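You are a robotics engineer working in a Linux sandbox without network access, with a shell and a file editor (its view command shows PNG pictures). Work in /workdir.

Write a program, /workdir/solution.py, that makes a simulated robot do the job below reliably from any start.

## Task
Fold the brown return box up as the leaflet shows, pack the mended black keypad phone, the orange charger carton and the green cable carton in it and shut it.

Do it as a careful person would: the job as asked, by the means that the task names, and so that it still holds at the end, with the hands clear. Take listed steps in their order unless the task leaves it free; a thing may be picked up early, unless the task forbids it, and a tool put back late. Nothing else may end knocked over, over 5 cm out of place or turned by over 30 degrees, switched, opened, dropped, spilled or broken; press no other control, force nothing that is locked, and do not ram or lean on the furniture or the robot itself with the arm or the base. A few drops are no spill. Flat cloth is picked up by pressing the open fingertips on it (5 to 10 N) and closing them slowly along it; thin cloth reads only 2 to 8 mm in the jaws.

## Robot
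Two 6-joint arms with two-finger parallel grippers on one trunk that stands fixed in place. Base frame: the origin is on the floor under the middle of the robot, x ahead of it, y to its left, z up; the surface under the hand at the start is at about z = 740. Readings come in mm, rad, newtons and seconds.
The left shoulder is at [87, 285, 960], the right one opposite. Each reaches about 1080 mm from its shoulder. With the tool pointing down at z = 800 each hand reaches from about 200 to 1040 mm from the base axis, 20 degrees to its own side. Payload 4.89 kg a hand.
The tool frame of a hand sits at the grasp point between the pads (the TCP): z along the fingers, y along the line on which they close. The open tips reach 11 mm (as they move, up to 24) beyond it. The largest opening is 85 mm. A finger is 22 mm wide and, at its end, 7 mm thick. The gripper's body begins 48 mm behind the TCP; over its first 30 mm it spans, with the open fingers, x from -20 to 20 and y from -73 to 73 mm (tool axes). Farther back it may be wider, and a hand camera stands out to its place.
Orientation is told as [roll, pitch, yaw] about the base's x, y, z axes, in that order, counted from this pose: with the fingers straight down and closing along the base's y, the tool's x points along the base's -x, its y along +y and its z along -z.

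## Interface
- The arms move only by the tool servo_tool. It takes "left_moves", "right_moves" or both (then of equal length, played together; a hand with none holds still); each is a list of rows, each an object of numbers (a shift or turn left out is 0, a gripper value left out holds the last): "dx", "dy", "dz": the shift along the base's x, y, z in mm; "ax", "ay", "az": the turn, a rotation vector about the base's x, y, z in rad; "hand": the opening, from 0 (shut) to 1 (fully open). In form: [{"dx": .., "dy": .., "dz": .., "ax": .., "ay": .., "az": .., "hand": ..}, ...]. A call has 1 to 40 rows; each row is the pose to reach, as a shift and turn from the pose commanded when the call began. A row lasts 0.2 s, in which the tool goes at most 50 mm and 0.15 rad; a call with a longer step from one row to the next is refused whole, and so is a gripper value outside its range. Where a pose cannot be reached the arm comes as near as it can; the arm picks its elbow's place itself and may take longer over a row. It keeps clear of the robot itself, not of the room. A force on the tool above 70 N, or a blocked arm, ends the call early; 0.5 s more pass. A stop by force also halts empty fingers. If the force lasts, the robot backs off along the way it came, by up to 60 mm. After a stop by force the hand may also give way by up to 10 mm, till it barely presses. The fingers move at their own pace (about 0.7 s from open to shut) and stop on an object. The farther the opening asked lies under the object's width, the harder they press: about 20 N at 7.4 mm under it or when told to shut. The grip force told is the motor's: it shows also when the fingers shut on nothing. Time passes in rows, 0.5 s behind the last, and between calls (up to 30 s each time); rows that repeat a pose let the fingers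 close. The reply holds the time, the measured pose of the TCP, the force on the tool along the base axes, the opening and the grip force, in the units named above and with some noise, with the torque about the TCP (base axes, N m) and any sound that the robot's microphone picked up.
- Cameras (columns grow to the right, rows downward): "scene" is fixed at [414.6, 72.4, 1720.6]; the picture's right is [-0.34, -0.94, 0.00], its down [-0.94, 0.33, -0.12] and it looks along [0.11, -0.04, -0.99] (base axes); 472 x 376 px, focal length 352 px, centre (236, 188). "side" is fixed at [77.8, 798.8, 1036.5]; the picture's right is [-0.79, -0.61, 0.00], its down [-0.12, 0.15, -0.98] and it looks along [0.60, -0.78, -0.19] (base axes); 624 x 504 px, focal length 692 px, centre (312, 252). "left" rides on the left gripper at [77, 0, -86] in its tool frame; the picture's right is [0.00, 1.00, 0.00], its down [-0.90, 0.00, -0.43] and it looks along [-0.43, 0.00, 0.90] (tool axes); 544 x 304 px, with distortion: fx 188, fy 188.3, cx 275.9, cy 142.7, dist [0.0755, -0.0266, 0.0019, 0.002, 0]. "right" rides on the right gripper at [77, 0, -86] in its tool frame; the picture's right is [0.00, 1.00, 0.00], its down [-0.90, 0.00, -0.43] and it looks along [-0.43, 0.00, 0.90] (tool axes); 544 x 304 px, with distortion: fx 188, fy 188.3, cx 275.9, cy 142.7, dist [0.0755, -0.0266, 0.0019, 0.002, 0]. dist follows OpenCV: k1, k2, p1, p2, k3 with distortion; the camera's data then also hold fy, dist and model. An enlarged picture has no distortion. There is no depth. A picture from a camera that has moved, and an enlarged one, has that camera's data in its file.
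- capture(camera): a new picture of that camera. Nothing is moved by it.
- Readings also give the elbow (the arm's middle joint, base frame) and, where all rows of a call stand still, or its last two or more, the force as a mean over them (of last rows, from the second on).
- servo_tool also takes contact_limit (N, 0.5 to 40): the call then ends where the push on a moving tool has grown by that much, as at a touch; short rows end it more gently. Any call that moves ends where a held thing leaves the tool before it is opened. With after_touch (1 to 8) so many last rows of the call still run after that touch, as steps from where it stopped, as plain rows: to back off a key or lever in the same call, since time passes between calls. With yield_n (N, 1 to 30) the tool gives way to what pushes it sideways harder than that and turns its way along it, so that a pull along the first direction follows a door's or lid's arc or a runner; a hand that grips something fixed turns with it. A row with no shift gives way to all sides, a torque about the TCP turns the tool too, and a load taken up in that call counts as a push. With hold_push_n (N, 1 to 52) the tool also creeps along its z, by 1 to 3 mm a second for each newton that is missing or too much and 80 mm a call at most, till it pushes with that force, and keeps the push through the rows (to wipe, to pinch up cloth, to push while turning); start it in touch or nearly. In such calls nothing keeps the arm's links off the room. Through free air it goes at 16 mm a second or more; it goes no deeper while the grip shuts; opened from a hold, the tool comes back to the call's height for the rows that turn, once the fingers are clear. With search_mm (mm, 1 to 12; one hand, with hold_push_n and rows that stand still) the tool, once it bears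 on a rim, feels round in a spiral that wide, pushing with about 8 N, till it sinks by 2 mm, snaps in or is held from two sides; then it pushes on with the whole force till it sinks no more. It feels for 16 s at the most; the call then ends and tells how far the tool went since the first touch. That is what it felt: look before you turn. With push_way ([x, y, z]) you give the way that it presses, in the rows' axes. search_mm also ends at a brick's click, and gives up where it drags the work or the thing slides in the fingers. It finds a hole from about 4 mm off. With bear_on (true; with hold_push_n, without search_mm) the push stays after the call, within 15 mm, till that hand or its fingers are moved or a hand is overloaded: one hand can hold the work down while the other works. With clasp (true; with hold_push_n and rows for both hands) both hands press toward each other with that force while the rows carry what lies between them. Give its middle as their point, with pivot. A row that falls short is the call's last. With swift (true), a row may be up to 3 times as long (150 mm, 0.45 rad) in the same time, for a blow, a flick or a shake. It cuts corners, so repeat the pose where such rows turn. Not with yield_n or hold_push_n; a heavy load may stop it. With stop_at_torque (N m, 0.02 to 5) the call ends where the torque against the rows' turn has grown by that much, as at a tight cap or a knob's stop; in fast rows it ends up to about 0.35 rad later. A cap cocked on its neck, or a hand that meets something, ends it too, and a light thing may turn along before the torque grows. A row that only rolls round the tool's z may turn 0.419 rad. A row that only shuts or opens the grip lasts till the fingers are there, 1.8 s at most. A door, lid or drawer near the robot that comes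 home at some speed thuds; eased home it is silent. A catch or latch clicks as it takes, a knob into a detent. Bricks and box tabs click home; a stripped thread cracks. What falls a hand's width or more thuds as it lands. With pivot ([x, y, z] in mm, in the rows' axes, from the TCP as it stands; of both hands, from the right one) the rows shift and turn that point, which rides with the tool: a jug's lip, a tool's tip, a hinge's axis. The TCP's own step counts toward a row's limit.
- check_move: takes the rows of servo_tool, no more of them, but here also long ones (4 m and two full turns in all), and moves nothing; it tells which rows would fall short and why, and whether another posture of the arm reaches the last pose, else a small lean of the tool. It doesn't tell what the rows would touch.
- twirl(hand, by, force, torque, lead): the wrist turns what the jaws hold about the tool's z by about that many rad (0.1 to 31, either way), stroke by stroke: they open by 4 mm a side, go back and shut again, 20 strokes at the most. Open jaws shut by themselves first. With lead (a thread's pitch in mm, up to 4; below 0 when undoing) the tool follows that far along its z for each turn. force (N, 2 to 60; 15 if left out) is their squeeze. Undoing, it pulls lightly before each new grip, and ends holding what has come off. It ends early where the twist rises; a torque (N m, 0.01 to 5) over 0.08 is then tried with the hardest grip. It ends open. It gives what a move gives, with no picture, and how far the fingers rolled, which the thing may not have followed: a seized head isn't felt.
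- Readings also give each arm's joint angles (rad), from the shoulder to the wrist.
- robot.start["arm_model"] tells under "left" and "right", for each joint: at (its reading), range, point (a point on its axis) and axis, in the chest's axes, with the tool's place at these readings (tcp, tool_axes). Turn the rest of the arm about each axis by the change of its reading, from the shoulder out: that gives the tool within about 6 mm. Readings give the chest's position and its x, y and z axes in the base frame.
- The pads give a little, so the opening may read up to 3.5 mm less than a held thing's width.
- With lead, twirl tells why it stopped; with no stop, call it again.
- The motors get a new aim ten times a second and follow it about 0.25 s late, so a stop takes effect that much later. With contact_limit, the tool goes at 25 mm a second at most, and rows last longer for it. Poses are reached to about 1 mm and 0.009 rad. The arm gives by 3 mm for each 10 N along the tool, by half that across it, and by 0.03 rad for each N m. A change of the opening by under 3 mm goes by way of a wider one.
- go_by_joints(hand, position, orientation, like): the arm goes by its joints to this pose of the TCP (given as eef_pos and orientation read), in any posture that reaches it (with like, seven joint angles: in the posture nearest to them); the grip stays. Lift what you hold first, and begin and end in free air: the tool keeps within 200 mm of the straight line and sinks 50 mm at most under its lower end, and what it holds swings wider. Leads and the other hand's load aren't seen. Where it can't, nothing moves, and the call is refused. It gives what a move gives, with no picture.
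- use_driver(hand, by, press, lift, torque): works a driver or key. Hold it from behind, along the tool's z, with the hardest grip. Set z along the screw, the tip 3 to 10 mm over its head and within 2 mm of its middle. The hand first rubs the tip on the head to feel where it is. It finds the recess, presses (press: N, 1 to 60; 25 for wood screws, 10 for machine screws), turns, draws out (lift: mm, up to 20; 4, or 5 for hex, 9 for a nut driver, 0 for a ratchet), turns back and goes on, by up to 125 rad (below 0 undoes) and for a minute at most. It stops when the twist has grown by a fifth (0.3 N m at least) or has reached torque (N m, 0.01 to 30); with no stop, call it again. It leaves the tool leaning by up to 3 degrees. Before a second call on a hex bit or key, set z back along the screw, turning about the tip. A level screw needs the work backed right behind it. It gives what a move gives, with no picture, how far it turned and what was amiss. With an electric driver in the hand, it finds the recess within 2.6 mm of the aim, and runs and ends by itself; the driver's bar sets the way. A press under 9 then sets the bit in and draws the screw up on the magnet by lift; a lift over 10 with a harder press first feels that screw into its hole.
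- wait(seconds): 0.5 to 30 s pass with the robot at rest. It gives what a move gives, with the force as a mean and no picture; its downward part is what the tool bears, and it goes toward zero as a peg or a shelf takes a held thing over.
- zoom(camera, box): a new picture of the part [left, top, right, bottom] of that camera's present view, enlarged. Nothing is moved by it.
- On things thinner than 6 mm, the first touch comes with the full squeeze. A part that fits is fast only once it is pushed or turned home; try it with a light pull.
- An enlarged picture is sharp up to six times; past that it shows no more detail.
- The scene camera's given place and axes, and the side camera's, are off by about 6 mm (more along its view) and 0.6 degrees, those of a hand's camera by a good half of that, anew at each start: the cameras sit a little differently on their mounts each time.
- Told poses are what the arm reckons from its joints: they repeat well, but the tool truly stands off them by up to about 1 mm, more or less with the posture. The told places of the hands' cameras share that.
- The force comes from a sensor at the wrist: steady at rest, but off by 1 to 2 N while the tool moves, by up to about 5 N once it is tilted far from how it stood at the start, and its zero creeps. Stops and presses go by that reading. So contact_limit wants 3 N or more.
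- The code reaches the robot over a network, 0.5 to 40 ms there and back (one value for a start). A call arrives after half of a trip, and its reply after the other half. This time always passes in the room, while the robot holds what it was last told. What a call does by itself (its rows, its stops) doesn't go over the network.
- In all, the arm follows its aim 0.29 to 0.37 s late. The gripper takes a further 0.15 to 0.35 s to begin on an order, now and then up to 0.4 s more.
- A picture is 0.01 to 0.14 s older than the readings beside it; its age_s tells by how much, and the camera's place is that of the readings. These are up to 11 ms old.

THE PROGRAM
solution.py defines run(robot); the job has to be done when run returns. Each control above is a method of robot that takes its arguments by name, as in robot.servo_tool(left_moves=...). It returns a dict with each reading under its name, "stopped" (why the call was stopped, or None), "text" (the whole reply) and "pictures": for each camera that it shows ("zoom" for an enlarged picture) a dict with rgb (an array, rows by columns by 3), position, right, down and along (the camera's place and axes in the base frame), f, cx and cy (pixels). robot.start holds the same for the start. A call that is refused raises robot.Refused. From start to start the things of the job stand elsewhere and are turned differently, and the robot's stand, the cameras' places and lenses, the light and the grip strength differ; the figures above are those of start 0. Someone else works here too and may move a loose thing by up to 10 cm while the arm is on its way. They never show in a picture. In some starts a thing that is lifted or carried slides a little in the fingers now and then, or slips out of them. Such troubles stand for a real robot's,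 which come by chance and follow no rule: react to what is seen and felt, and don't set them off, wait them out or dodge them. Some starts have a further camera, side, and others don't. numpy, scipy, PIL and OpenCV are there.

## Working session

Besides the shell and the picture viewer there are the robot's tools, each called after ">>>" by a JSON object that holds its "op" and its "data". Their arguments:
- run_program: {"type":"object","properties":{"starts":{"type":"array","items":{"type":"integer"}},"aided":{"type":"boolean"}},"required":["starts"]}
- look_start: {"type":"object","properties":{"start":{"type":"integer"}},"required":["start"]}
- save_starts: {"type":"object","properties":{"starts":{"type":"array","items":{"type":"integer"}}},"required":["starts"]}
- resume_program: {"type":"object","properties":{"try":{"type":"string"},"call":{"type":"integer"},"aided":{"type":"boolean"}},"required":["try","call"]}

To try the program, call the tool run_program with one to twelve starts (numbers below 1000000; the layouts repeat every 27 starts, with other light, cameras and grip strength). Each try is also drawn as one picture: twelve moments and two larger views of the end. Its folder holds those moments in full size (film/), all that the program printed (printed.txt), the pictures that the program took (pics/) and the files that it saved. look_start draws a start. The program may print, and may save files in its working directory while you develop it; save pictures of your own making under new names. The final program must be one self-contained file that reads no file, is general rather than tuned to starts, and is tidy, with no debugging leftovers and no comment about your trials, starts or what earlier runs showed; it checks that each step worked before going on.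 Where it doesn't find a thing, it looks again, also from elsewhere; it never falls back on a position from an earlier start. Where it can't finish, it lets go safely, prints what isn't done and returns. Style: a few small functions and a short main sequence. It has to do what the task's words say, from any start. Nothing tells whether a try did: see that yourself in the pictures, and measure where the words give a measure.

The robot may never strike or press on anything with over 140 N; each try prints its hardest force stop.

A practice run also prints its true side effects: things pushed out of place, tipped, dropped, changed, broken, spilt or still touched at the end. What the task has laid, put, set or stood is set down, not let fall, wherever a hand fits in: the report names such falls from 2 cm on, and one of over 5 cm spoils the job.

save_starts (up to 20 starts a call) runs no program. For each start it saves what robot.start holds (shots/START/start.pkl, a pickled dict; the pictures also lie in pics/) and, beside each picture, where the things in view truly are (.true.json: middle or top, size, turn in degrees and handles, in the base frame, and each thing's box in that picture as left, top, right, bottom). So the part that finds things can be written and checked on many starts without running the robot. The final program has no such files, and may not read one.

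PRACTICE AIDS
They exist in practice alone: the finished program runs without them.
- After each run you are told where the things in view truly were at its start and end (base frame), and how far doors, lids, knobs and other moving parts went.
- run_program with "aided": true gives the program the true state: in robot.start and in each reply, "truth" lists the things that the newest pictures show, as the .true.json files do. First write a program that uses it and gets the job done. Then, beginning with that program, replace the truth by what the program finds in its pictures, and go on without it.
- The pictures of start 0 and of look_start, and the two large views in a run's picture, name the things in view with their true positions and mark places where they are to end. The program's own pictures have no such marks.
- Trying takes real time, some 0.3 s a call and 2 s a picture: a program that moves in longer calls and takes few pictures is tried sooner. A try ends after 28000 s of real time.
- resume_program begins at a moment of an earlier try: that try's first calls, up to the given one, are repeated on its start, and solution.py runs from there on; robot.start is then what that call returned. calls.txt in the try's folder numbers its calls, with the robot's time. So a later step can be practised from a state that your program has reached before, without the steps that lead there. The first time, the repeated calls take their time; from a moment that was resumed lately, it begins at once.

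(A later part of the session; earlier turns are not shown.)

>>> {"op": "run_program", "data": {"starts": [165,170,176,184,187,188], "aided": true}}

```text
start 165: the program ran to its end; ended at 554 s after 375 calls; force stops 0; side effects: none; picture: runs/084_start165/film.png
truly, at the start (base frame, mm): brown return box middle [645.0, 106.0, 741.0], turned 85.0 degrees; mended black keypad phone middle [521.0, -132.0, 748.0], turned 93.0 degrees; brown return box inside top [643.0, 106.0, 743.0], turned 85.0 degrees; orange charger carton middle [641.0, -161.0, 752.0], turned 127.0 degrees; green cable carton middle [779.0, -156.0, 749.0], turned -4.0 degrees; yellow polishing cloth middle [453.0, -422.0, 760.0], its own corners [[527.0, -371.0, 741.0], [510.0, -464.0, 743.0], [388.0, -498.0, 741.0], [474.0, -359.0, 750.0]], 24% lying open; brown return box right side middle [655.0, 226.0, 741.0], turned to 0.0 degrees (shut 90.0, open 0.0); green bench cloth middle [674.0, -426.0, 765.0], its own corners [[594.0, -411.0, 755.0], [591.0, -486.0, 745.0], [638.0, -469.0, 767.0], [699.0, -316.0, 741.0]], 22% lying open; brown return box right front ear middle [742.0, 218.0, 741.0], turned to -0.0 degrees (shut 90.0, open 0.0); brown return box right back ear middle [571.0, 233.0, 741.0], turned to 0.0 degrees (shut 90.0, open 0.0); brown return box front wall middle [730.0, 99.0, 741.0], turned to -0.0 degrees (shut 90.0, open 0.0); brown return box back wall middle [560.0, 113.0, 741.0], turned to -0.0 degrees (shut 90.0, open 0.0); brown return box wall top middle [757.0, 97.0, 741.0], turned to -0.0 degrees (shut 90.0, open 0.0); brown return box right lid wing middle [487.0, 229.0, 741.0], turned to 0.0 degrees (shut 90.0, open 0.0); brown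 return box left back ear middle [551.0, -6.0, 741.0], turned to 0.0 degrees (shut 90.0, open 0.0); brown return box inner wall middle [783.0, 94.0, 741.0], turned to -0.0 degrees (shut 90.0, open 0.0)
truly, at the end (base frame, mm): brown return box middle [458.0, 132.0, 741.0], turned -89.0 degrees; mended black keypad phone middle [471.0, -128.0, 748.0], turned 111.0 degrees; brown return box inside top [460.0, 132.0, 743.0], turned -89.0 degrees; orange charger carton middle [454.0, -82.0, 752.0], turned 110.0 degrees; green cable carton middle [779.0, -156.0, 749.0], turned -4.0 degrees; brown return box right side middle [459.0, 35.0, 765.0], turned to 90.5 degrees (shut 90.0, open 0.0); brown return box left side middle [457.0, 228.0, 765.0], turned to 90.5 degrees (shut 90.0, open 0.0); brown return box right front ear middle [400.0, 64.0, 765.0], turned to 89.6 degrees (shut 90.0, open 0.0); brown return box right back ear middle [517.0, 62.0, 765.0], turned to 90.5 degrees (shut 90.0, open 0.0); brown return box left back ear middle [517.0, 202.0, 765.0], turned to 86.5 degrees (shut 90.0, open 0.0); brown return box left front ear middle [399.0, 198.0, 765.0], turned to 89.6 degrees (shut 90.0, open 0.0); brown return box wall top middle [400.0, 131.0, 789.0], turned to 88.4 degrees (shut 90.0, open 0.0); brown return box inner wall middle [403.0, 131.0, 766.0], turned to 90.7 degrees (shut 90.0, open 0.0); brown return box front wall middle [396.0, 131.0, 765.0], turned to 89.4 degrees (shut 90.0, open 0.0); brown return box left lid wing middle [619.0, 225.0, 781.0], turned to 91.6 degrees (shut 90.0, open 0.0); brown return box right lid wing middle [621.0, 42.0, 781.0], turned to 92.3 degrees (shut 90.0, open 0.0)
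truly, parts that move: brown return box right side turns from 90 (shut) to 0 (open) degrees: 0 at the start, 0 to 158.7 on the way, 90.5 at the end; brown return box right front ear turns from 90 (shut) to 0 (open) degrees: -0 at the start, -71.5 to 167.1 on the way, 89.6 at the end; brown return box right back ear turns from 90 (shut) to 0 (open) degrees: 0 at the start, -71.5 to 171.7 on the way, 90.5 at the end; brown return box front wall turns from 90 (shut) to 0 (open) degrees: -0 at the start, -0.2 to 90.6 on the way, 89.4 at the end; brown return box back wall turns from 90 (shut) to 0 (open) degrees: -0 at the start, -0.2 to 86.3 on the way, 11.5 at the end; brown return box wall top turns from 90 (shut) to 0 (open) degrees: -0 at the start, -0 to 98.5 on the way, 88.4 at the end; brown return box right lid wing turns from 90 (shut) to 0 (open) degrees: 0 at the start, 0 to 161.8 on the way, 92.3 at the end; brown return box left back ear turns from 90 (shut) to 0 (open) degrees: 0 at the start, -72.5 to 169.5 on the way, 86.5 at the end

start 170: the program ran to its end; ended at 610 s after 372 calls; force stops 0; side effects: none; picture: runs/084_start170/film.png
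truly, at the start (base frame, mm): brown return box middle [627.0, 10.0, 741.0], turned -156.0 degrees; mended black keypad phone middle [471.0, -195.0, 748.0], turned -172.0 degrees; brown return box inside top [627.0, 9.0, 743.0], turned -156.0 degrees; orange charger carton middle [565.0, -313.0, 752.0], turned -147.0 degrees; green cable carton middle [684.0, -317.0, 749.0], turned 14.0 degrees; brown return box left front ear middle [701.0, 139.0, 741.0], turned to -0.0 degrees (shut 90.0, open 0.0); brown return box front wall middle [592.0, 89.0, 741.0], turned to -0.0 degrees (shut 90.0, open 0.0); brown return box wall top middle [582.0, 113.0, 741.0], turned to -0.0 degrees (shut 90.0, open 0.0); brown return box inner wall middle [571.0, 137.0, 741.0], turned to -0.0 degrees (shut 90.0, open 0.0); brown return box left side middle [737.0, 59.0, 741.0], turned to 0.0 degrees (shut 90.0, open 0.0); brown return box right front ear middle [482.0, 42.0, 741.0], turned to -0.0 degrees (shut 90.0, open 0.0); yellow polishing cloth middle [503.0, -522.0, 760.0], its own corners [[578.0, -471.0, 741.0], [560.0, -563.0, 743.0], [438.0, -597.0, 741.0], [525.0, -459.0, 750.0]], 24% lying open; brown return box left back ear middle [770.0, -19.0, 741.0], turned to 0.0 degrees (shut 90.0, open 0.0); brown return box back wall middle [661.0, -68.0, 741.0], turned to -0.0 degrees (shut 90.0, open 0.0); brown return box right side middle [516.0, -38.0, 741.0], turned to 0.0 degrees (shut 90.0, open 0.0); green bench cloth middle [724.0, -526.0, 765.0], its own corners [[644.0, -511.0, 755.0], [642.0, -586.0, 745.0], [688.0, -568.0, 767.0], [749.0, -416.0, 741.0]], 22% lying open
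truly, at the end (base frame, mm): brown return box middle [477.0, 34.0, 741.0], turned -88.0 degrees; mended black keypad phone middle [503.0, 64.0, 751.0], turned 1.0 degrees; brown return box inside top [479.0, 34.0, 743.0], turned -88.0 degrees; orange charger carton middle [481.0, -16.0, 755.0], turned -88.0 degrees; green cable carton middle [454.0, 58.0, 752.0], turned 1.0 degrees; brown return box left lid wing middle [479.0, 126.0, 772.0], turned to 90.5 degrees (shut 90.0, open 0.0); brown return box right lid wing middle [484.0, -57.0, 772.0], turned to 91.3 degrees (shut 90.0, open 0.0); brown return box right side middle [480.0, -62.0, 765.0], turned to 90.2 degrees (shut 90.0, open 0.0); brown return box left side middle [475.0, 130.0, 765.0], turned to 90.3 degrees (shut 90.0, open 0.0); brown return box lid middle [485.0, 34.0, 789.0], turned to 92.1 degrees (shut 90.0, open 0.0); brown return box left back ear middle [534.0, 106.0, 765.0], turned to 89.4 degrees (shut 90.0, open 0.0); brown return box right front ear middle [421.0, -35.0, 765.0], turned to 89.6 degrees (shut 90.0, open 0.0); brown return box right back ear middle [538.0, -34.0, 765.0], turned to 89.4 degrees (shut 90.0, open 0.0); brown return box left front ear middle [417.0, 99.0, 765.0], turned to 89.6 degrees (shut 90.0, open 0.0); brown return box wall top middle [419.0, 32.0, 789.0], turned to 88.1 degrees (shut 90.0, open 0.0); brown return box lid flap middle [427.0, 33.0, 771.0], turned to 87.4 degrees (shut 90.0, open 0.0)
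truly, parts that move: brown return box left front ear turns from 90 (shut) to 0 (open) degrees: -0 at the start, -72.1 to 163.4 on the way, 89.6 at the end; brown return box front wall turns from 90 (shut) to 0 (open) degrees: -0 at the start, -0.1 to 90.6 on the way, 89.4 at the end; brown return box wall top turns from 90 (shut) to 0 (open) degrees: -0 at the start, -0 to 98.5 on the way, 88.1 at the end; brown return box inner wall turns from 90 (shut) to 0 (open) degrees: -0 at the start, -0 to 108.2 on the way, 91 at the end; brown return box left side turns from 90 (shut) to 0 (open) degrees: 0 at the start, 0 to 158.9 on the way, 90.3 at the end; brown return box right front ear turns from 90 (shut) to 0 (open) degrees: -0 at the start, -72 to 165 on the way, 89.6 at the end; brown return box left back ear turns from 90 (shut) to 0 (open) degrees: 0 at the start, -72 to 170.8 on the way, 89.4 at the end; brown return box back wall turns from 90 (shut) to 0 (open) degrees: -0 at the start, -0.3 to 90.6 on the way, 87.2 at the end

start 176: the program ran to its end; ended at 665 s after 406 calls; force stops 0; side effects: none; picture: runs/084_start176/film.png
truly, at the start (base frame, mm): brown return box middle [418.0, 169.0, 741.0], turned -36.0 degrees; mended black keypad phone middle [350.0, -219.0, 748.0], turned -180.0 degrees; brown return box inside top [419.0, 170.0, 743.0], turned -36.0 degrees; orange charger carton middle [372.0, -48.0, 752.0], turned -3.0 degrees; green cable carton middle [462.0, -153.0, 749.0], turned 136.0 degrees; green bench cloth middle [574.0, -426.0, 765.0], its own corners [[494.0, -411.0, 755.0], [492.0, -486.0, 745.0], [538.0, -468.0, 767.0], [599.0, -316.0, 741.0]], 22% lying open; brown return box back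 wall middle [467.0, 238.0, 741.0], turned to 0.0 degrees (shut 90.0, open 0.0); brown return box lid middle [514.0, 303.0, 741.0], turned to 0.0 degrees (shut 90.0, open 0.0); brown return box right lid wing middle [604.0, 242.0, 741.0], turned to 0.0 degrees (shut 90.0, open 0.0); brown return box right back ear middle [565.0, 168.0, 741.0], turned to 0.0 degrees (shut 90.0, open 0.0); brown return box lid flap middle [558.0, 364.0, 741.0], turned to 0.0 degrees (shut 90.0, open 0.0); brown return box left lid wing middle [427.0, 369.0, 741.0], turned to 0.0 degrees (shut 90.0, open 0.0); brown return box left back ear middle [369.0, 307.0, 741.0], turned to 0.0 degrees (shut 90.0, open 0.0); brown return box right side middle [515.0, 99.0, 741.0], turned to 0.0 degrees (shut 90.0, open 0.0); brown return box left side middle [320.0, 239.0, 741.0], turned to 0.0 degrees (shut 90.0, open 0.0); brown return box front wall middle [368.0, 99.0, 741.0], turned to -0.0 degrees (shut 90.0, open 0.0)
truly, at the end (base frame, mm): brown return box middle [414.0, 133.0, 741.0], turned -88.0 degrees; mended black keypad phone middle [437.0, 164.0, 751.0], turned -179.0 degrees; brown return box inside top [416.0, 133.0, 743.0], turned -88.0 degrees; orange charger carton middle [416.0, 83.0, 755.0], turned -89.0 degrees; green cable carton middle [392.0, 158.0, 752.0], turned -177.0 degrees; brown return box left lid wing middle [416.0, 225.0, 771.0], turned to 91.1 degrees (shut 90.0, open 0.0); brown return box right lid wing middle [421.0, 41.0, 771.0], turned to 90.3 degrees (shut 90.0, open 0.0); brown return box left side middle [411.0, 229.0, 765.0], turned to 90.4 degrees (shut 90.0, open 0.0); brown return box right side middle [417.0, 37.0, 765.0], turned to 90.4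 degrees (shut 90.0, open 0.0); brown return box lid middle [421.0, 133.0, 788.0], turned to 92.7 degrees (shut 90.0, open 0.0); brown return box left back ear middle [470.0, 205.0, 765.0], turned to 89.4 degrees (shut 90.0, open 0.0); brown return box right front ear middle [358.0, 64.0, 765.0], turned to 89.6 degrees (shut 90.0, open 0.0); brown return box right back ear middle [475.0, 65.0, 765.0], turned to 89.4 degrees (shut 90.0, open 0.0); brown return box left front ear middle [354.0, 199.0, 765.0], turned to 89.6 degrees (shut 90.0, open 0.0); brown return box wall top middle [356.0, 131.0, 789.0], turned to 87.9 degrees (shut 90.0, open 0.0); brown return box lid flap middle [364.0, 132.0, 769.0], turned to 86.8 degrees (shut 90.0, open 0.0)
truly, parts that move: brown return box back wall turns from 90 (shut) to 0 (open) degrees: 0 at the start, -0.3 to 90.5 on the way, 87.3 at the end; brown return box lid turns from 90 (shut) to 0 (open) degrees: 0 at the start, -0.2 to 92.8 on the way, 92.7 at the end; brown return box right lid wing turns from 90 (shut) to 0 (open) degrees: 0 at the start, 0 to 158.8 on the way, 90.3 at the end; brown return box right back ear turns from 90 (shut) to 0 (open) degrees: 0 at the start, -71.7 to 172 on the way, 89.4 at the end; brown return box lid flap turns from 90 (shut) to 0 (open) degrees: 0 at the start, 0 to 118.9 on the way, 86.8 at the end; brown return box left lid wing turns from 90 (shut) to 0 (open) degrees: 0 at the start, 0 to 160.4 on the way, 91.1 at the end; brown return box left back ear turns from 90 (shut) to 0 (open) degrees: 0 at the start, -73.2 to 170.1 on the way, 89.4 at the end; brown return box right side turns from 90 (shut) to 0 (open) degrees: 0 at the start, 0 to 158.8 on the way, 90.4 at the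 end

start 184: the program ran to its end; ended at 551 s after 341 calls; force stops 0; side effects: none; picture: runs/084_start184/film.png
truly, at the start (base frame, mm): brown return box middle [443.0, 115.0, 741.0], turned -82.0 degrees; mended black keypad phone middle [595.0, -110.0, 748.0], turned 179.0 degrees; brown return box inside top [445.0, 115.0, 743.0], turned -82.0 degrees; orange charger carton middle [454.0, -89.0, 752.0], turned -91.0 degrees; green cable carton middle [708.0, -137.0, 749.0], turned -129.0 degrees; green bench cloth middle [674.0, -376.0, 765.0], its own corners [[594.0, -361.0, 755.0], [591.0, -436.0, 745.0], [638.0, -419.0, 767.0], [699.0, -266.0, 741.0]], 22% lying open; brown return box left lid wing middle [595.0, 245.0, 741.0], turned to 0.0 degrees (shut 90.0, open 0.0); brown return box lid flap middle [682.0, 147.0, 741.0], turned to 0.0 degrees (shut 90.0, open 0.0); yellow polishing cloth middle [453.0, -372.0, 760.0], its own corners [[527.0, -321.0, 741.0], [510.0, -414.0, 743.0], [388.0, -448.0, 741.0], [474.0, -309.0, 750.0]], 24% lying open; brown return box lid middle [607.0, 137.0, 741.0], turned to -0.0 degrees (shut 90.0, open 0.0); box folding leaflet middle [931.0, 109.0, 873.0], turned -92.0 degrees; brown return box left back ear middle [511.0, 245.0, 741.0], turned to 0.0 degrees (shut 90.0, open 0.0); brown return box right back ear middle [543.0, 7.0, 741.0], turned to 0.0 degrees (shut 90.0, open 0.0); brown return box right lid wing middle [624.0, 29.0, 741.0], turned to 0.0 degrees (shut 90.0, open 0.0); brown return box back wall middle [528.0, 126.0, 741.0], turned to -0.0 degrees (shut 90.0, open 0.0); small white spray middle [618.0, -555.0, 798.0], turned -90.0 degrees
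truly, at the end (base frame, mm): brown return box middle [452.0, 184.0, 741.0], turned -88.0 degrees; mended black keypad phone middle [474.0, 215.0, 751.0], turned 3.0 degrees; brown return box inside top [454.0, 184.0, 743.0], turned -88.0 degrees; orange charger carton middle [457.0, 134.0, 755.0], turned -87.0 degrees; green cable carton middle [427.0, 209.0, 752.0], turned -178.0 degrees; brown return box right lid wing middle [459.0, 92.0, 772.0], turned to 90.9 degrees (shut 90.0, open 0.0); brown return box left lid wing middle [453.0, 276.0, 772.0], turned to 90.9 degrees (shut 90.0, open 0.0); brown return box right side middle [455.0, 88.0, 765.0], turned to 90.4 degrees (shut 90.0, open 0.0); brown return box left side middle [449.0, 280.0, 765.0], turned to 90.4 degrees (shut 90.0, open 0.0); brown return box lid middle [459.0, 184.0, 789.0], turned to 92.3 degrees (shut 90.0, open 0.0); brown return box left back ear middle [508.0, 256.0, 765.0], turned to 89.4 degrees (shut 90.0, open 0.0); brown return box right front ear middle [396.0, 115.0, 765.0], turned to 89.6 degrees (shut 90.0, open 0.0); brown return box right back ear middle [513.0, 116.0, 765.0], turned to 89.4 degrees (shut 90.0, open 0.0); brown return box left front ear middle [391.0, 249.0, 765.0], turned to 89.6 degrees (shut 90.0, open 0.0); brown return box wall top middle [393.0, 182.0, 789.0], turned to 87.3 degrees (shut 90.0, open 0.0); brown return box lid flap middle [402.0, 182.0, 770.0], turned to 87.2 degrees (shut 90.0, open 0.0)
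truly, parts that move: brown return box left lid wing turns from 90 (shut) to 0 (open) degrees: 0 at the start, 0 to 160 on the way, 90.9 at the end; brown return box lid flap turns from 90 (shut) to 0 (open) degrees: 0 at the start, 0 to 118.6 on the way, 87.2 at the end; brown return box lid turns from 90 (shut) to 0 (open) degrees: -0 at the start, -0.2 to 92.3 on the way, 92.3 at the end; brown return box left back ear turns from 90 (shut) to 0 (open) degrees: 0 at the start, -71.7 to 170.8 on the way, 89.4 at the end; brown return box right back ear turns from 90 (shut) to 0 (open) degrees: 0 at the start, -71.6 to 170.3 on the way, 89.4 at the end; brown return box right lid wing turns from 90 (shut) to 0 (open) degrees: 0 at the start, 0 to 160 on the way, 90.9 at the end; brown return box back wall turns from 90 (shut) to 0 (open) degrees: -0 at the start, -0.2 to 90.6 on the way, 87.3 at the end; brown return box left side turns from 90 (shut) to 0 (open) degrees: 0 at the start, 0 to 158.8 on the way, 90.4 at the end

start 187: the program ran to its end; ended at 573 s after 356 calls; force stops 0; side effects: none; picture: runs/084_start187/film.png
truly, at the start (base frame, mm): brown return box middle [484.0, 116.0, 741.0], turned -27.0 degrees; mended black keypad phone middle [332.0, -65.0, 748.0], turned 16.0 degrees; brown return box inside top [484.0, 117.0, 743.0], turned -27.0 degrees; orange charger carton middle [630.0, -115.0, 752.0], turned 162.0 degrees; green cable carton middle [653.0, -10.0, 749.0], turned -53.0 degrees; brown return box right front ear middle [550.0, -17.0, 741.0], turned to -0.0 degrees (shut 90.0, open 0.0); brown return box lid flap middle [595.0, 329.0, 741.0], turned to 0.0 degrees (shut 90.0, open 0.0); brown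 return box right lid wing middle [658.0, 214.0, 741.0], turned to 0.0 degrees (shut 90.0, open 0.0); brown return box lid middle [560.0, 262.0, 741.0], turned to 0.0 degrees (shut 90.0, open 0.0); green bench cloth middle [574.0, -376.0, 765.0], its own corners [[494.0, -361.0, 755.0], [491.0, -436.0, 745.0], [538.0, -419.0, 767.0], [599.0, -266.0, 741.0]], 22% lying open; brown return box inner wall middle [420.0, -7.0, 741.0], turned to 0.0 degrees (shut 90.0, open 0.0); brown return box wall top middle [432.0, 16.0, 741.0], turned to -0.0 degrees (shut 90.0, open 0.0); brown return box front wall middle [444.0, 40.0, 741.0], turned to -0.0 degrees (shut 90.0, open 0.0); brown return box right back ear middle [629.0, 136.0, 741.0], turned to 0.0 degrees (shut 90.0, open 0.0); brown return box right side middle [590.0, 60.0, 741.0], turned to 0.0 degrees (shut 90.0, open 0.0); brown return box back wall middle [523.0, 191.0, 741.0], turned to -0.0 degrees (shut 90.0, open 0.0)
truly, at the end (base frame, mm): brown return box middle [427.0, 181.0, 741.0], turned -88.0 degrees; mended black keypad phone middle [452.0, 213.0, 751.0], turned -179.0 degrees; brown return box inside top [429.0, 181.0, 743.0], turned -88.0 degrees; orange charger carton middle [431.0, 130.0, 755.0], turned 93.0 degrees; green cable carton middle [403.0, 205.0, 752.0], turned 2.0 degrees; brown return box left lid wing middle [429.0, 273.0, 772.0], turned to 91.2 degrees (shut 90.0, open 0.0); brown return box right lid wing middle [434.0, 90.0, 772.0], turned to 90.7 degrees (shut 90.0, open 0.0); brown return box left side middle [424.0, 277.0, 765.0], turned to 90.4 degrees (shut 90.0, open 0.0); brown return box right side middle [430.0, 85.0, 765.0], turned to 90.3 degrees (shut 90.0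, open 0.0); brown return box lid middle [434.0, 181.0, 789.0], turned to 92.4 degrees (shut 90.0, open 0.0); brown return box left back ear middle [483.0, 253.0, 765.0], turned to 89.4 degrees (shut 90.0, open 0.0); brown return box right back ear middle [488.0, 113.0, 765.0], turned to 89.4 degrees (shut 90.0, open 0.0); brown return box right front ear middle [371.0, 112.0, 765.0], turned to 89.6 degrees (shut 90.0, open 0.0); brown return box left front ear middle [367.0, 246.0, 765.0], turned to 89.6 degrees (shut 90.0, open 0.0); brown return box wall top middle [369.0, 179.0, 789.0], turned to 87.6 degrees (shut 90.0, open 0.0); brown return box lid flap middle [377.0, 180.0, 770.0], turned to 87.1 degrees (shut 90.0, open 0.0)
truly, parts that move: brown return box right front ear turns from 90 (shut) to 0 (open) degrees: -0 at the start, -71.8 to 166.7 on the way, 89.6 at the end; brown return box lid flap turns from 90 (shut) to 0 (open) degrees: 0 at the start, 0 to 117.6 on the way, 87.1 at the end; brown return box right lid wing turns from 90 (shut) to 0 (open) degrees: 0 at the start, 0 to 159.5 on the way, 90.7 at the end; brown return box lid turns from 90 (shut) to 0 (open) degrees: 0 at the start, -0.2 to 92.4 on the way, 92.4 at the end; brown return box inner wall turns from 90 (shut) to 0 (open) degrees: 0 at the start, 0 to 108.7 on the way, 91.5 at the end; brown return box wall top turns from 90 (shut) to 0 (open) degrees: -0 at the start, -0 to 98.5 on the way, 87.6 at the end; brown return box front wall turns from 90 (shut) to 0 (open) degrees: -0 at the start, -0.1 to 90.6 on the way, 89.4 at the end; brown return box right back ear turns from 90 (shut) to 0 (open) degrees: 0 at the start, -71.7 to 171.7 on the way, 89.4 at the end

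start 188: the program ran to its end; ended at 568 s after 368 calls; force stops 0; side effects: green cable carton was let fall 3 cm into its place; picture: runs/084_start188/film.png
truly, at the start (base frame, mm): brown return box middle [511.0, 10.0, 741.0], turned -37.0 degrees; mended black keypad phone middle [356.0, -176.0, 748.0], turned -30.0 degrees; brown return box inside top [512.0, 11.0, 743.0], turned -37.0 degrees; orange charger carton middle [649.0, -172.0, 752.0], turned -24.0 degrees; green cable carton middle [483.0, -242.0, 749.0], turned 176.0 degrees; brown return box left lid wing middle [525.0, 210.0, 741.0], turned to 0.0 degrees (shut 90.0, open 0.0); brown return box left back ear middle [466.0, 149.0, 741.0], turned to 0.0 degrees (shut 90.0, open 0.0); yellow polishing cloth middle [403.0, -472.0, 760.0], its own corners [[478.0, -421.0, 741.0], [460.0, -513.0, 743.0], [338.0, -547.0, 741.0], [425.0, -409.0, 750.0]], 24% lying open; brown return box lid middle [611.0, 142.0, 741.0], turned to -0.0 degrees (shut 90.0, open 0.0); brown return box back wall middle [563.0, 78.0, 741.0], turned to -0.0 degrees (shut 90.0, open 0.0); green bench cloth middle [624.0, -476.0, 765.0], its own corners [[544.0, -461.0, 755.0], [542.0, -536.0, 745.0], [588.0, -518.0, 767.0], [649.0, -366.0, 741.0]], 22% lying open; brown return box lid flap middle [656.0, 202.0, 741.0], turned to 0.0 degrees (shut 90.0, open 0.0); brown return box left side middle [415.0, 82.0, 741.0], turned to 0.0 degrees (shut 90.0, open 0.0); brown return box right lid wing middle [700.0, 78.0, 741.0], turned to 0.0 degrees (shut 90.0, open 0.0); brown return box right back ear middle [658.0, 5.0, 741.0], turned to 0.0 degrees (shut 90.0, open 0.0); brown return box right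 front ear middle [554.0, -132.0, 741.0], turned to -0.0 degrees (shut 90.0, open 0.0)
truly, at the end (base frame, mm): brown return box middle [431.0, 81.0, 741.0], turned -90.0 degrees; mended black keypad phone middle [454.0, 110.0, 751.0], turned 0.0 degrees; brown return box inside top [432.0, 81.0, 743.0], turned -90.0 degrees; orange charger carton middle [431.0, 31.0, 755.0], turned -90.0 degrees; green cable carton middle [406.0, 86.0, 764.0], turned -174.0 degrees; brown return box right side middle [431.0, -16.0, 765.0], turned to 90.5 degrees (shut 90.0, open 0.0); brown return box left side middle [430.0, 177.0, 765.0], turned to 90.5 degrees (shut 90.0, open 0.0); brown return box right front ear middle [373.0, 13.0, 765.0], turned to 89.6 degrees (shut 90.0, open 0.0); brown return box left front ear middle [372.0, 147.0, 765.0], turned to 89.6 degrees (shut 90.0, open 0.0); brown return box left back ear middle [490.0, 151.0, 765.0], turned to 86.4 degrees (shut 90.0, open 0.0); brown return box right back ear middle [491.0, 11.0, 765.0], turned to 86.1 degrees (shut 90.0, open 0.0); brown return box wall top middle [372.0, 80.0, 789.0], turned to 87.8 degrees (shut 90.0, open 0.0); brown return box inner wall middle [376.0, 80.0, 766.0], turned to 91.3 degrees (shut 90.0, open 0.0); brown return box front wall middle [369.0, 80.0, 765.0], turned to 89.4 degrees (shut 90.0, open 0.0); brown return box left lid wing middle [592.0, 173.0, 780.0], turned to 91.6 degrees (shut 90.0, open 0.0); brown return box right lid wing middle [593.0, -10.0, 780.0], turned to 92.1 degrees (shut 90.0, open 0.0)
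truly, parts that move: brown return box left lid wing turns from 90 (shut) to 0 (open) degrees: 0 at the start, 0 to 159.8 on the way, 91.6 at the end; brown return box left back ear turns from 90 (shut) to 0 (open) degrees: 0 at the start, -72.7 to 170.8 on the way, 86.4 at the end; brown return box lid turns from 90 (shut) to 0 (open) degrees: -0 at the start, -0.2 to 14.8 on the way, 1.9 at the end; brown return box back wall turns from 90 (shut) to 0 (open) degrees: -0 at the start, -0.3 to 85.9 on the way, 11 at the end; brown return box lid flap turns from 90 (shut) to 0 (open) degrees: 0 at the start, 0 to 120.5 on the way, 60.3 at the end; brown return box left side turns from 90 (shut) to 0 (open) degrees: 0 at the start, 0 to 159.1 on the way, 90.5 at the end; brown return box right lid wing turns from 90 (shut) to 0 (open) degrees: 0 at the start, 0 to 160.8 on the way, 92.1 at the end; brown return box right back ear turns from 90 (shut) to 0 (open) degrees: 0 at the start, -73.3 to 170.6 on the way, 86.1 at the end
```

```bash
cd /workdir; for s in 165 170 176 184 187 188; do echo "#### $s"; sed -n '/scenario/,$p' runs/084_start$s/log.txt | sed -n '/== 11/,$p' | grep -v "^   fit\|gripped\|set down" | sed 's/np.float64//g; s/ own / /; s/thing //; s/share //' | cut -c1-150 | head -48; done
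```

```text
#### 165
== 11 pack the phone  call 291 t 469 real 729
   phone [ 470.8 -128.1] 22 0.46 0.89 0.69 err [-0.2 -0.1] 1
   phone [ 470.4 -127.5] 21 0.46 0.89 0.70 err [-0.6  0.5] 0
   park phone Grip(twist=(0.0), span=45, ahead=41.6, low=3) [ 470.4 -127.5  740. ] 21 -> [ 471. -168.  740.] 0
   phone [ 470.3 -126.5] 22 0.55 0.83 0.77 err [-0.7  1.5] 1
   charger carton [452.5 -77.5] 19 0.35 0.96 0.59 err [-2.5  4.5] -1
   cable carton [ 779.7 -157.1] -96 0.26 0.85 0.92 err [ 0.7 -1.1] -2
trouble: the fingers have no room at the phone
   phone [ 470.3 -127.9] 21 0.46 0.89 0.68 err [-0.7  0.1] -0
   phone [ 470.7 -127.4] 22 0.46 0.89 0.67 err [-0.3  0.6] 1
   park phone Grip(twist=(0.0), span=45, ahead=-41.6, low=3) [ 470.7 -127.4  740. ] 22 -> [ 471. -165.  740.] 0
   phone [ 470.8 -126.6] 22 0.52 0.82 0.75 err [-0.2  1.4] 1
   charger carton [452.7 -77.3] 19 0.34 0.96 0.60 err [-1.3  4.7] -1
   cable carton [ 780.1 -157.2] 85 0.27 0.87 0.92 err [ 1.1 -1.2] -1
trouble: the fingers have no room at the phone
   phone [ 470.  -128.1] 20 0.45 0.88 0.68 err [-1.  -0.1] -1
   phone [ 470.3 -127.4] 21 0.47 0.89 0.66 err [-0.7  0.6] 0
   park phone Grip(twist=(0.0), span=45, ahead=-41.6, low=3) [ 470.3 -127.4  740. ] 21 -> [ 471. -162.  740.] 0
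   phone [ 470.3 -126.1] 21 0.54 0.86 0.74 err [-0.7  1.9] -0
   charger carton [452.  -77.2] 19 0.34 0.94 0.61 err [-2.   4.8] -1
   cable carton [ 779.8 -157.4] -94 0.28 0.87 0.91 err [ 0.8 -1.4] -0
trouble: the fingers have no room at the phone
   phone [ 470.1 -128.3] 22 0.44 0.89 0.68 err [-0.9 -0.3] 1
   phone [ 470.  -127.4] 20 0.45 0.89 0.72 err [-1.   0.6] -1
   park phone Grip(twist=(0.0), span=45, ahead=-41.6, low=3) [ 470.  -127.4  740. ] 20 -> [ 471. -162.  740.] 0
   phone [ 470.8 -126.5] 22 0.51 0.80 0.76 err [-0.2  1.5] 1
   charger carton [451.7 -77.5] 18 0.32 0.92 0.58 err [-2.3  4.5] -2
   cable carton [ 780.1 -157. ] -93 0.27 0.85 0.92 err [ 1.1 -1. ] 1
trouble: the fingers have no room at the phone
I couldn't pack the phone; not done: pack the phone, pack the charger carton, pack the cable carton, shut the lid
end: calls 375 t 553.8 real 853
#### 170
== 11 pack the phone  call 295 t 487 real 710
   phone [ 493.2 -227.1] 18 0.66 0.93 0.51 err [ 1.2 -0.1] -2
   phone [ 493.4 -227.7] 19 0.67 0.92 0.45 err [ 1.4 -0.7] -1
   park phone Grip(twist=(0.0), span=45, ahead=-41.6, low=3) [ 493.4 -227.7  740. ] 19 -> [ 606. -183.  740.] 0
   phone [ 606.7 -181.4] 2 0.60 0.88 0.78 err [0.7 0.6] 1
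   in box phone 0.77
== 12 pack the charger carton  call 324 t 529 real 762
   charger carton [ 488.3 -182.2] 22 0.28 0.97 0.55 err [ 0.3 -2.2] 2
   in box charger carton 0.48
== 13 pack the cable carton  call 339 t 552 real 791
   cable carton [ 522.3 -265.1] 20 0.28 0.96 0.79 err [0.3 0.9] -0
   in box cable carton 0.35
== 14 shut the lid  call 355 t 579 real 826
#358 t589 lid45: r e=[-0.2 -0.3  5.3] F=[-1.8  0.4 13.8] g=0.0/25N l e=[ 0.6 -0.   0.4] F=[ 1.7  0.5 -0.3] g=0.0/25N | [ 0.1 -0.2] 0 0 RS=90 RFE=90 RB
#360 t592 lid66: r e=[-0.3 -0.4 -0. ] F=[-0.1  0.9  0.7] g=0.0/26N l e=[0.3 0.3 0.5] F=[-0.  -0.2  0.3] g=0.0/25N | [-2.9  0.9] 0 0 LS=90 LFE=90 RFE=9
#363 t599 backed: r e=[-0.5 -0.3  0.7] F=[-0.1  1.1  1.7] g=0.0/25N l e=[ 0.  -0.  -0.3] F=[1.4 0.4 0.4] g=85.3/0N | [-2.9  0.9] 0 0 RS=90 RFE=90 LBE=
#364 t600 flap bent: r e=[-1.5  0.   0.5] F=[-3.6 -0.1  2.2] g=0.0/21N l e=[ 1.1 -0.  -0.5] F=[ 4.2  0.6 -0.7] g=85.3/0N | [-1.9  0.9] 1 0 RS=90 RFE=9
#365 t602 flap in: r e=[-0.7  0.3  0.5] F=[-2.9  0.9  2.7] g=0.0/21N l e=[0.6 0.1 0.7] F=[ 3.5  0.4 -0.7] g=85.3/0N | [-0.9  1.8] 1 0 RS=90 RFE=90 LBE
#366 t603 out: r e=[-0.2 -0.2  0.1] F=[0.4 1.  0.1] g=0.0/25N l e=[-0.1  0.3  0.7] F=[1.3 1.1 1.1] g=85.3/0N | [-2.9  0.9] 0 0 RS=90 RFE=90 LBE=90 RBE
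#367 t605 pressed: r e=[-0.3 -0.2 -0.1] F=[0.  0.8 0.4] g=0.0/25N l e=[-0.4 -0.4  0.4] F=[-0.1  1.1  0.7] g=85.3/0N | [-1.9  0.9] 1 0 RS=90 RFE=90 LBE
the box is folded, packed and shut
end: calls 372 t 609.9 real 883
#### 176
== 11 pack the phone  call 294 t 485 real 784
   phone [ 320.2 -229.1] -2 0.39 0.88 0.63 err [-0.8 -1.1] -1
   in box phone 0.80
== 12 pack the charger carton  call 309 t 507 real 813
   charger carton [464.6 -42.4] -91 0.29 0.98 0.64 err [ 0.6 -2.4] -1
   charger carton [465.1 -42.9] -90 0.30 0.98 0.57 err [ 1.1 -2.9] 0
   park charger carton Grip(twist=(-90.0), span=68, ahead=0, low=11) [465.1 -42.9 740. ] 90 -> [486. -42. 740.] 90
   charger carton [484.5 -37.6] -92 0.30 0.99 0.44 err [-0.5  5.4] -2
   charger carton [486.2 -43.7] -81 0.31 0.96 0.64 err [ 1.2 -0.7] 9
   cable carton [433.3 -66.5] -81 0.28 0.89 0.70 err [-1.7  0.5] 3
trouble: the fingers have no room at the charger carton
   charger carton [485.6 -43.9] -88 0.26 0.97 0.56 err [ 0.6 -0.9] 2
   charger carton [486.6 -45.1] -91 0.27 0.97 0.59 err [ 1.6 -2.1] -1
   park charger carton Grip(twist=(90.0), span=68, ahead=0, low=11) [486.6 -45.1 740. ] -91 -> [504. -45. 740.] -90
   charger carton [502.4 -43.6] -89 0.28 0.98 0.50 err [0.4 1.4] 1
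   in box charger carton 0.48
== 13 pack the cable carton  call 374 t 611 real 950
   cable carton [433.9 -67.2] -85 0.24 0.89 0.82 err [-1.1 -0.2] -1
   in box cable carton 0.43
== 14 shut the lid  call 389 t 633 real 982
#392 t644 lid45: r e=[-0.2 -0.1  5.1] F=[-2.8 -2.2 11.7] g=0.0/29N l e=[-0.1 -0.1  0.2] F=[1.6 1.3 0.8] g=0.0/28N | [1.2 0.3] -0 0 RS=90 RFE=90 RBE=90
#394 t647 lid66: r e=[-0.5 -0.1 -0.3] F=[-0.7 -0.6 -0.5] g=0.0/28N l e=[-0.  -0.8 -0.3] F=[0.1 0.6 0.7] g=0.0/27N | [-2.8  0.4] 1 0 LS=90 LFE=90 RFE=9
#397 t654 backed: r e=[-0.3 -0.3 -0. ] F=[-0.7 -0.6  0.2] g=0.0/28N l e=[-0.6 -0.7 -0.2] F=[-0.2  0.2  0. ] g=85.3/0N | [-2.8  0.4] 1 0 RS=90 RFE=90 L
#398 t655 flap bent: r e=[-1.  -0.2  0.5] F=[-4.9 -1.2  1.5] g=0.0/28N l e=[ 0.7 -0.4 -0.4] F=[ 2.6 -0.1 -0.7] g=85.3/0N | [-1.8  0.4] 1 0 RS=90 RFE=9
#399 t657 flap in: r e=[-0.8 -0.3  0.2] F=[-3.6 -0.2  1.1] g=0.0/28N l e=[-0.2 -0.4  0.2] F=[2.5 0.8 0.4] g=85.3/0N | [-1.8  0.4] 2 0 RS=90 RFE=90 LBE
#400 t658 out: r e=[-0.4 -0.5  0.3] F=[-0.1 -0.8 -0.6] g=0.0/28N l e=[-0.5 -0.4  0.6] F=[1.3 0.4 1.1] g=85.3/0N | [-1.8  0.4] 1 0 RS=90 RFE=90 LBE=90 
#401 t660 pressed: r e=[-0.1  0.2 -0. ] F=[-0.8 -0.8 -0.4] g=0.0/28N l e=[-1.  -0.8 -0.2] F=[-0.2  0.7  0.9] g=85.3/0N | [-0.8  0.4] 2 0 RS=90 RFE=90 
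the box is folded, packed and shut
end: calls 406 t 664.7 real 1045
#### 184
== 11 pack the phone  call 239 t 391 real 607
   phone [ 592.9 -109.7] -90 0.37 0.85 0.83 err [-2.1  0.3] 1
trouble: dropped on purpose
   phone [717.  -3.] 60 0.00 0.00 0.00 err [ 239. -194.] -39
   phone [476.  192.1] -81 0.51 0.76 0.79 err [-2.   1.1] 0
   phone [478.5 190.7] -80 0.58 0.90 0.85 err [ 0.5 -0.3] 1
   phone [478.2 190.5] -81 0.60 0.92 0.87 err [ 0.2 -0.5] -0
   park phone Grip(twist=(0.0), span=45, ahead=0, low=3) [478.2 190.5 743. ] -81 -> [477.  21. 740.] 0
   phone [476.4  22.3] 0 0.65 0.91 0.71 err [-0.6  1.3] 0
   in box phone 0.79
== 12 pack the charger carton  call 294 t 472 real 703
   charger carton [456.  -92.9] -46 0.32 1.00 0.65 err [-1.   2.1] -1
   in box charger carton 0.54
== 13 pack the cable carton  call 309 t 498 real 732
   cable carton [ 707.4 -136.5] -38 0.28 0.94 0.88 err [-0.6  0.5] 1
   in box cable carton 0.36
== 14 shut the lid  call 324 t 520 real 763
#327 t530 lid45: r e=[-0.2  0.1  5.2] F=[-1.3 -1.1 11.9] g=0.0/19N l e=[-0.3 -0.1  0.4] F=[ 2.5 -0.5  1.8] g=0.0/19N | [1.8 0.9] 0 0 RS=90 RFE=90 RBE=
#329 t533 lid66: r e=[-0.6  0.2  0.2] F=[0.5 0.3 0.4] g=0.0/20N l e=[ 0.3 -0.1  0.7] F=[ 0.7 -0.7  2.5] g=0.0/18N | [-3.2  0.9] 0 0 LS=90 LFE=90 RFE=9
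#332 t540 backed: r e=[-0.5 -0.3  0.6] F=[0.5 0.7 0.4] g=0.0/20N l e=[ 0.2  0.3 -0.1] F=[ 3.   0.2 -1.3] g=84.8/0N | [-2.2  0.9] 1 0 RS=90 RFE=90 LBE=
#333 t542 flap bent: r e=[-0.8  0.4  1.4] F=[-2.9  0.6  1.9] g=0.0/14N l e=[ 1.1  0.2 -0.3] F=[ 5.2 -0.1 -2.4] g=85.2/1N | [-2.2  0.9] 1 0 RS=90 RFE=9
#334 t543 flap in: r e=[-1.   0.   0.8] F=[-2.3  0.4  1.6] g=0.0/14N l e=[0.8 0.5 0.3] F=[ 3.5  0.4 -0.3] g=85.2/1N | [-1.2  0.9] 1 0 RS=90 RFE=90 LBE
#335 t544 out: r e=[-0.2 -0.5 -0.1] F=[ 0.5  0.7 -0.3] g=0.0/19N l e=[-0.1  0.1  1.2] F=[ 1.8 -0.2  1.9] g=85.2/0N | [-2.2  0.9] 1 0 RS=90 RFE=90 LBE=
#336 t546 pressed: r e=[-0.7 -0.2 -0.5] F=[ 0.6  0.5 -0.1] g=0.0/19N l e=[-0.4  0.5  0. ] F=[ 0.6 -0.4  1.4] g=85.2/1N | [-1.2  0.9] 1 0 RS=90 RFE=90 
the box is folded, packed and shut
end: calls 341 t 551.1 real 819
#### 187
== 11 pack the phone  call 254 t 420 real 676
   phone [331.7 -63.9] -74 0.12 0.38 0.82 err [-0.3  1.1] 0
   phone [ 385.9 -234.4] 0 0.73 0.96 0.68 err [  53.9 -169.4] 74
   phone [333.4 -65.1] -76 0.13 0.43 0.70 err [ 1.4 -0.1] -2
   phone [333.9 -64.5] -74 0.41 0.88 0.85 err [1.9 0.5] 0
   in box phone 0.84
== 12 pack the charger carton  call 284 t 462 real 731
   charger carton [ 629.3 -115.9] 72 0.28 0.96 0.66 err [-0.7 -0.9] 0
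   STOP stopped in row 12 (right hand): the held left the tool; the commanded pose is now the measured one
trouble: stopped in row 12 (right hand): the held left the tool; the commanded pose is now the measured one
   charger carton [454.5  -7.6] 7 0.00 0.21 0.88 err [-0.5 -0.6] -1
   charger carton [453.8  -8. ] 11 0.32 0.92 0.79 err [-1.2 -1. ] 3
   charger carton [453.4  -5.5] 6 0.31 0.99 0.59 err [-1.6  1.5] -2
   in box charger carton 0.42
== 13 pack the cable carton  call 323 t 513 real 797
   cable carton [671.6 -33.1] 0 0.28 0.98 0.88 err [ 1.6 -0.1] 0
   in box cable carton 0.42
== 14 shut the lid  call 339 t 541 real 833
#342 t552 lid45: r e=[0.2 0.1 5.5] F=[-2.1 -2.3 14. ] g=0.0/21N l e=[-0.  -0.2  0.8] F=[2.5 1.1 0. ] g=0.0/21N | [ 0.2 -0.2] -0 1 RS=90 RFE=90 RBE=90 
#344 t555 lid66: r e=[ 0.3 -0.5 -0.1] F=[-0.  -0.4 -0.3] g=0.0/21N l e=[-0.1 -0.1  1.3] F=[1.  0.7 0.5] g=0.0/21N | [-4.8  0.9] 2 0 LS=90 LFE=90 RFE=9
#347 t562 backed: r e=[ 0.5 -0.   0.2] F=[-1.1  0.   0.9] g=0.0/21N l e=[ 0.3 -0.1  0. ] F=[1.1 2.6 0. ] g=84.7/0N | [-4.8  0.9] 2 0 RS=90 RFE=90 LBE=
#348 t563 flap bent: r e=[-0.7 -0.   0.3] F=[-5.4 -0.7  2.1] g=0.0/16N l e=[ 1.4  0.3 -0.4] F=[ 4.8  3.  -1.5] g=85.1/1N | [-2.8  0.9] 2 0 RS=90 RFE=9
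#349 t565 flap in: r e=[-0.8  0.1 -0. ] F=[-4.   0.3  1.5] g=0.0/16N l e=[ 0.7 -0.1  0.5] F=[ 4.5  1.1 -1.7] g=85.1/1N | [-1.8  0.8] 2 0 RS=90 RFE=90 
#350 t566 out: r e=[ 0.2  0.  -0.3] F=[ 0.3 -0.6 -0.9] g=0.0/20N l e=[0.  0.4 1.7] F=[1.  1.9 1.2] g=85.1/1N | [-2.8  0.9] 2 0 RS=90 RFE=90 LBE=90 RBE
#351 t568 pressed: r e=[ 0.1  0.2 -0.1] F=[-0.5 -0.5 -0.5] g=0.0/21N l e=[ 0.1 -0.1  0.8] F=[-0.7  1.7  1.3] g=85.1/0N | [-2.8  0.9] 2 0 RS=90 RFE=90 
the box is folded, packed and shut
end: calls 356 t 572.9 real 896
#### 188
== 11 pack the phone  call 240 t 409 real 666
   phone [ 368.9 -188.7] -0 0.62 0.88 0.80 err [0.9 0.3] -0
   in box phone 0.71
== 12 pack the charger carton  call 255 t 433 real 696
   charger carton [ 647.5 -171.6] 66 0.26 0.99 0.56 err [-1.5  0.4] 0
   charger carton [ 613.6 -106.5] 65 0.23 0.84 0.57 err [ 0.6 -1.5] -3
   charger carton [ 610.4 -104.2] 69 0.28 0.99 0.55 err [-2.6  0.8] 1
   in box charger carton 0.76
== 13 pack the cable carton  call 285 t 474 real 740
   cable carton [ 483.4 -241.2] -94 0.27 0.93 0.88 err [0.4 0.8] 0
trouble: dropped on purpose
   cable carton [ 585. -138.] 20 0.00 0.00 0.00 err [ 179. -224.] -76
   cable carton [381.   27.6] -71 0.16 0.64 0.41 err [-25.  -58.4] 13
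   cable carton [418.1  40.6] -89 0.25 0.90 0.68 err [ 12.1 -45.4] -5
   cable carton [408.4  88.4] -89 0.32 0.94 0.75 err [2.4 2.4] -5
   cable carton [411.9  35. ] -91 0.19 0.87 0.59 err [  5.9 -51. ] -7
   cable carton [410.3  88.6] -88 0.32 0.96 0.74 err [4.3 2.6] -4
trouble: the cable carton isn't where it was seen
   cable carton [410.3  89.9] -89 0.27 0.93 0.68 err [4.3 3.9] -5
   cable carton [410.6  90.6] -89 0.26 0.92 0.69 err [4.6 4.6] -5
   park cable carton Grip(twist=(-90.0), span=70, ahead=-7.6000000000000005, low=6) [410.6  90.6 743. ] 91 -> [432. -93. 740.] 45
trouble: the fingers have no room at the cable carton
   cable carton [410.8  90.1] -89 0.26 0.92 0.70 err [4.8 4.1] -5
   cable carton [410.6  90.6] -89 0.27 0.92 0.71 err [4.6 4.6] -5
   park cable carton Grip(twist=(-90.0), span=70, ahead=-7.6000000000000005, low=6) [410.6  90.6 743. ] 91 -> [411. -96. 740.] 135
trouble: the fingers have no room at the cable carton
I couldn't pack the cable carton; not done: pack the cable carton, shut the lid
end: calls 368 t 568.0 real 868
```

```bash
cd /workdir; head -14 runs/084_start187/log.txt | sed 's/np.float64//g' | cut -c1-170; cat /tmp/lib.py | head -40; cat /tmp/o3.py | head -50
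```

```text
   fit 0.99 [486. 117.] 64.0 err [ 1.8 -1.4] 1.0 tilt 0 
   fit 0.99 [484.1 115.5] 62.5 err [-0.4 -0.3] -0.5 tilt 0 
   phone [ 435.  -234.2] -0 own 0.74 thing 0.94 share 0.70 err [ 103.  -169.2] 74
   charger carton [ 629.1 -116.6] 73 own 0.33 thing 0.95 share 0.74 err [-0.9 -1.6] 1
   cable carton [655.4 -10.5] 38 own 0.28 thing 0.81 share 0.83 err [ 2.4 -0.5] 1
   cable carton [654.5  -9.8] 38 own 0.28 thing 0.95 share 0.89 err [1.5 0.2] 1
   park cable carton Grip(twist=-90, span=70, ahead=0, low=6) [654.5  -9.8 740. ] 38 -> [ 543. -108.  740.] 45
#26 t33 gripped: r e=[-0.4 -0.1  0.2] F=[0.1 0.1 0.2] g=61.2/0N | [-58.1 203.8] 25 0 
trouble: the cable carton wasn't gripped
   fit 0.98 [484.3 115.5] 62.5 err [-0.3 -0.5] -0.5 tilt 0 
   cable carton [699.3 -63. ] 41 own 0.30 thing 0.99 share 0.68 err [1.3 1. ] 0
   cable carton [699.3 -63.2] 41 own 0.29 thing 0.99 share 0.71 err [1.3 0.8] -0
   park cable carton Grip(twist=(-7.105427357601002e-15), span=38, ahead=0, low=6) [699.3 -63.2 740. ] 41 -> [672. -33. 740.] 0
#41 t56 gripped: r e=[0.3 0.  0. ] F=[ 0.2 -0.3  0.6] g=37.6/25N | [-45.4 276.4] 22 0 
import pickle,time,json,sys,glob
for f in sorted(glob.glob('/workdir/src/[0-9]*.py')): exec(open(f).read())
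np.set_printoptions(precision=1,suppress=True,linewidth=200)
NAMES={'phone':'mended black keypad phone','charger carton':'orange charger carton','cable carton':'green cable carton'}
STARTS=[1, 2, 3, 5, 6, 8, 9, 10, 12, 14, 17, 19]
def load(n):
    V=pickle.load(open(f'/workdir/runs/037_start{n}/views.pkl','rb')); return V,V[0]['truth']
def tframe(t): return Frame(*t['centre'][:2],wrapped(t['yaw']+90))
def loadv(run):
    out=[]; F=open(f'/workdir/runs/{run}/views.pkl','rb')
    while True:
        try: out.append(pickle.load(F))
        except EOFError: return out
def mkview(d):
    c=Camera(); c.error=d['error']; c.tint=d['tint']; return View(d['pic'],c,d['gap'])
def truefolds(T):
    T={**{k:{'now':0} for k in list(PANELS)+['lid flap','left lid wing','right lid wing']},**T}
    return {k:T[{'flap':'lid flap','left wing':'left lid wing','right wing':'right lid wing'}.get(k,k)]['now'] for k in PANELS if k!='floor' and 'tab' not in k}
def draw(view,d,solids,im=None,col=(255,0,0)):
    im=d['pic']['rgb'].copy() if im is None else im
    for c in solids:
        r=view.project(c).clip(-1.6,1.6); p=cv2.projectPoints(np.c_[r,np.ones(len(r))],np.zeros(3),np.zeros(3),view.lens,view.distortion)[0]
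        cv2.polylines(im,[cv2.convexHull(np.round(p).astype(np.int32))],True,col,1)
    return im
exec(open('/tmp/lib.py').read())
import os
from multiprocessing import Pool
OUT=[]
def log_good(good,rough,found,own,thing,share): OUT.append((good,found,own,thing,share))
def log_fit(*a): pass
def one(run):
    V=loadv(run)
    if len(V)<11: return ''
    errs={d['hand']:d['error'] for d in V[10:14]}
    if len(errs)<2: errs={'left':V[10]['error']*0,'right':V[10]['error']*0,**errs}
    wide=[mkview(dict(d,error=errs[d['hand']])) for d in V[:4]]
    sc=Scene.__new__(Scene); sc.box=Frame(*V[10]['box']); 
    T=V[3]['truth']
    if 'brown return box' in T: sc.box=tframe(T['brown return box'])
    else:
        sc.box=search_box(wide,{},range(-180,180,4))
    sc.map_table(wide); s=run+' W:'
    for g in GOODS:
        OUT.clear(); r=find_good(wide,g,sc.area(),sc.box); _,f,own,th,sh=OUT[0]; t=T.get(NAMES[g.name])
        e=f"{np.linalg.norm(f.origin[:2]-t['centre'][:2]):.0f}" if t else '?'
        s+=f" {g.colour[0]}{'' if r else ' MISS'} {own:.2f}/{th:.2f}/{sh:.2f} e{e}"
    # hover views: single right pictures
    s+=' H:'
    for i,d in enumerate(V):
        if i>9 and d['hand']=='right' and not (V[i-1]['hand']=='left' and V[i-1]['call']==d['call']):
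            v=mkview(d); box=Frame(*d['box']); p=vec(*d['pic']['position']); tcp=p+0
            best=None
            for g in GOODS:
                t=d['truth'].get(NAMES[g.name])
                if t and g.colour=='orange' and abs(v.project(vec(*t['centre'])[None])).max()<0.45:
                    c=vec(*t['centre'][:2]); OUT.clear(); r=find_good([v],g,sc.area()&cells_between(c-170,c+170),box); _,f,own,th,sh=OUT[0]
                    s+=f" {'' if r else 'MISS '}{own:.2f}/{th:.2f}/{sh:.2f} e{np.linalg.norm(f.origin[:2]-c):.1f}/{abs(wrapped(f.yaw-t['yaw']-90,180)):.0f}"
    return s
runs=sorted(os.path.basename(os.path.dirname(p)) for p in glob.glob('/workdir/runs/0*/views.pkl') if os.path.basename(os.path.dirname(p))[:3] in('054','055','064','067','072'))
with Pool(8) as P:
    for s in P.map(one,runs): print(s)
```

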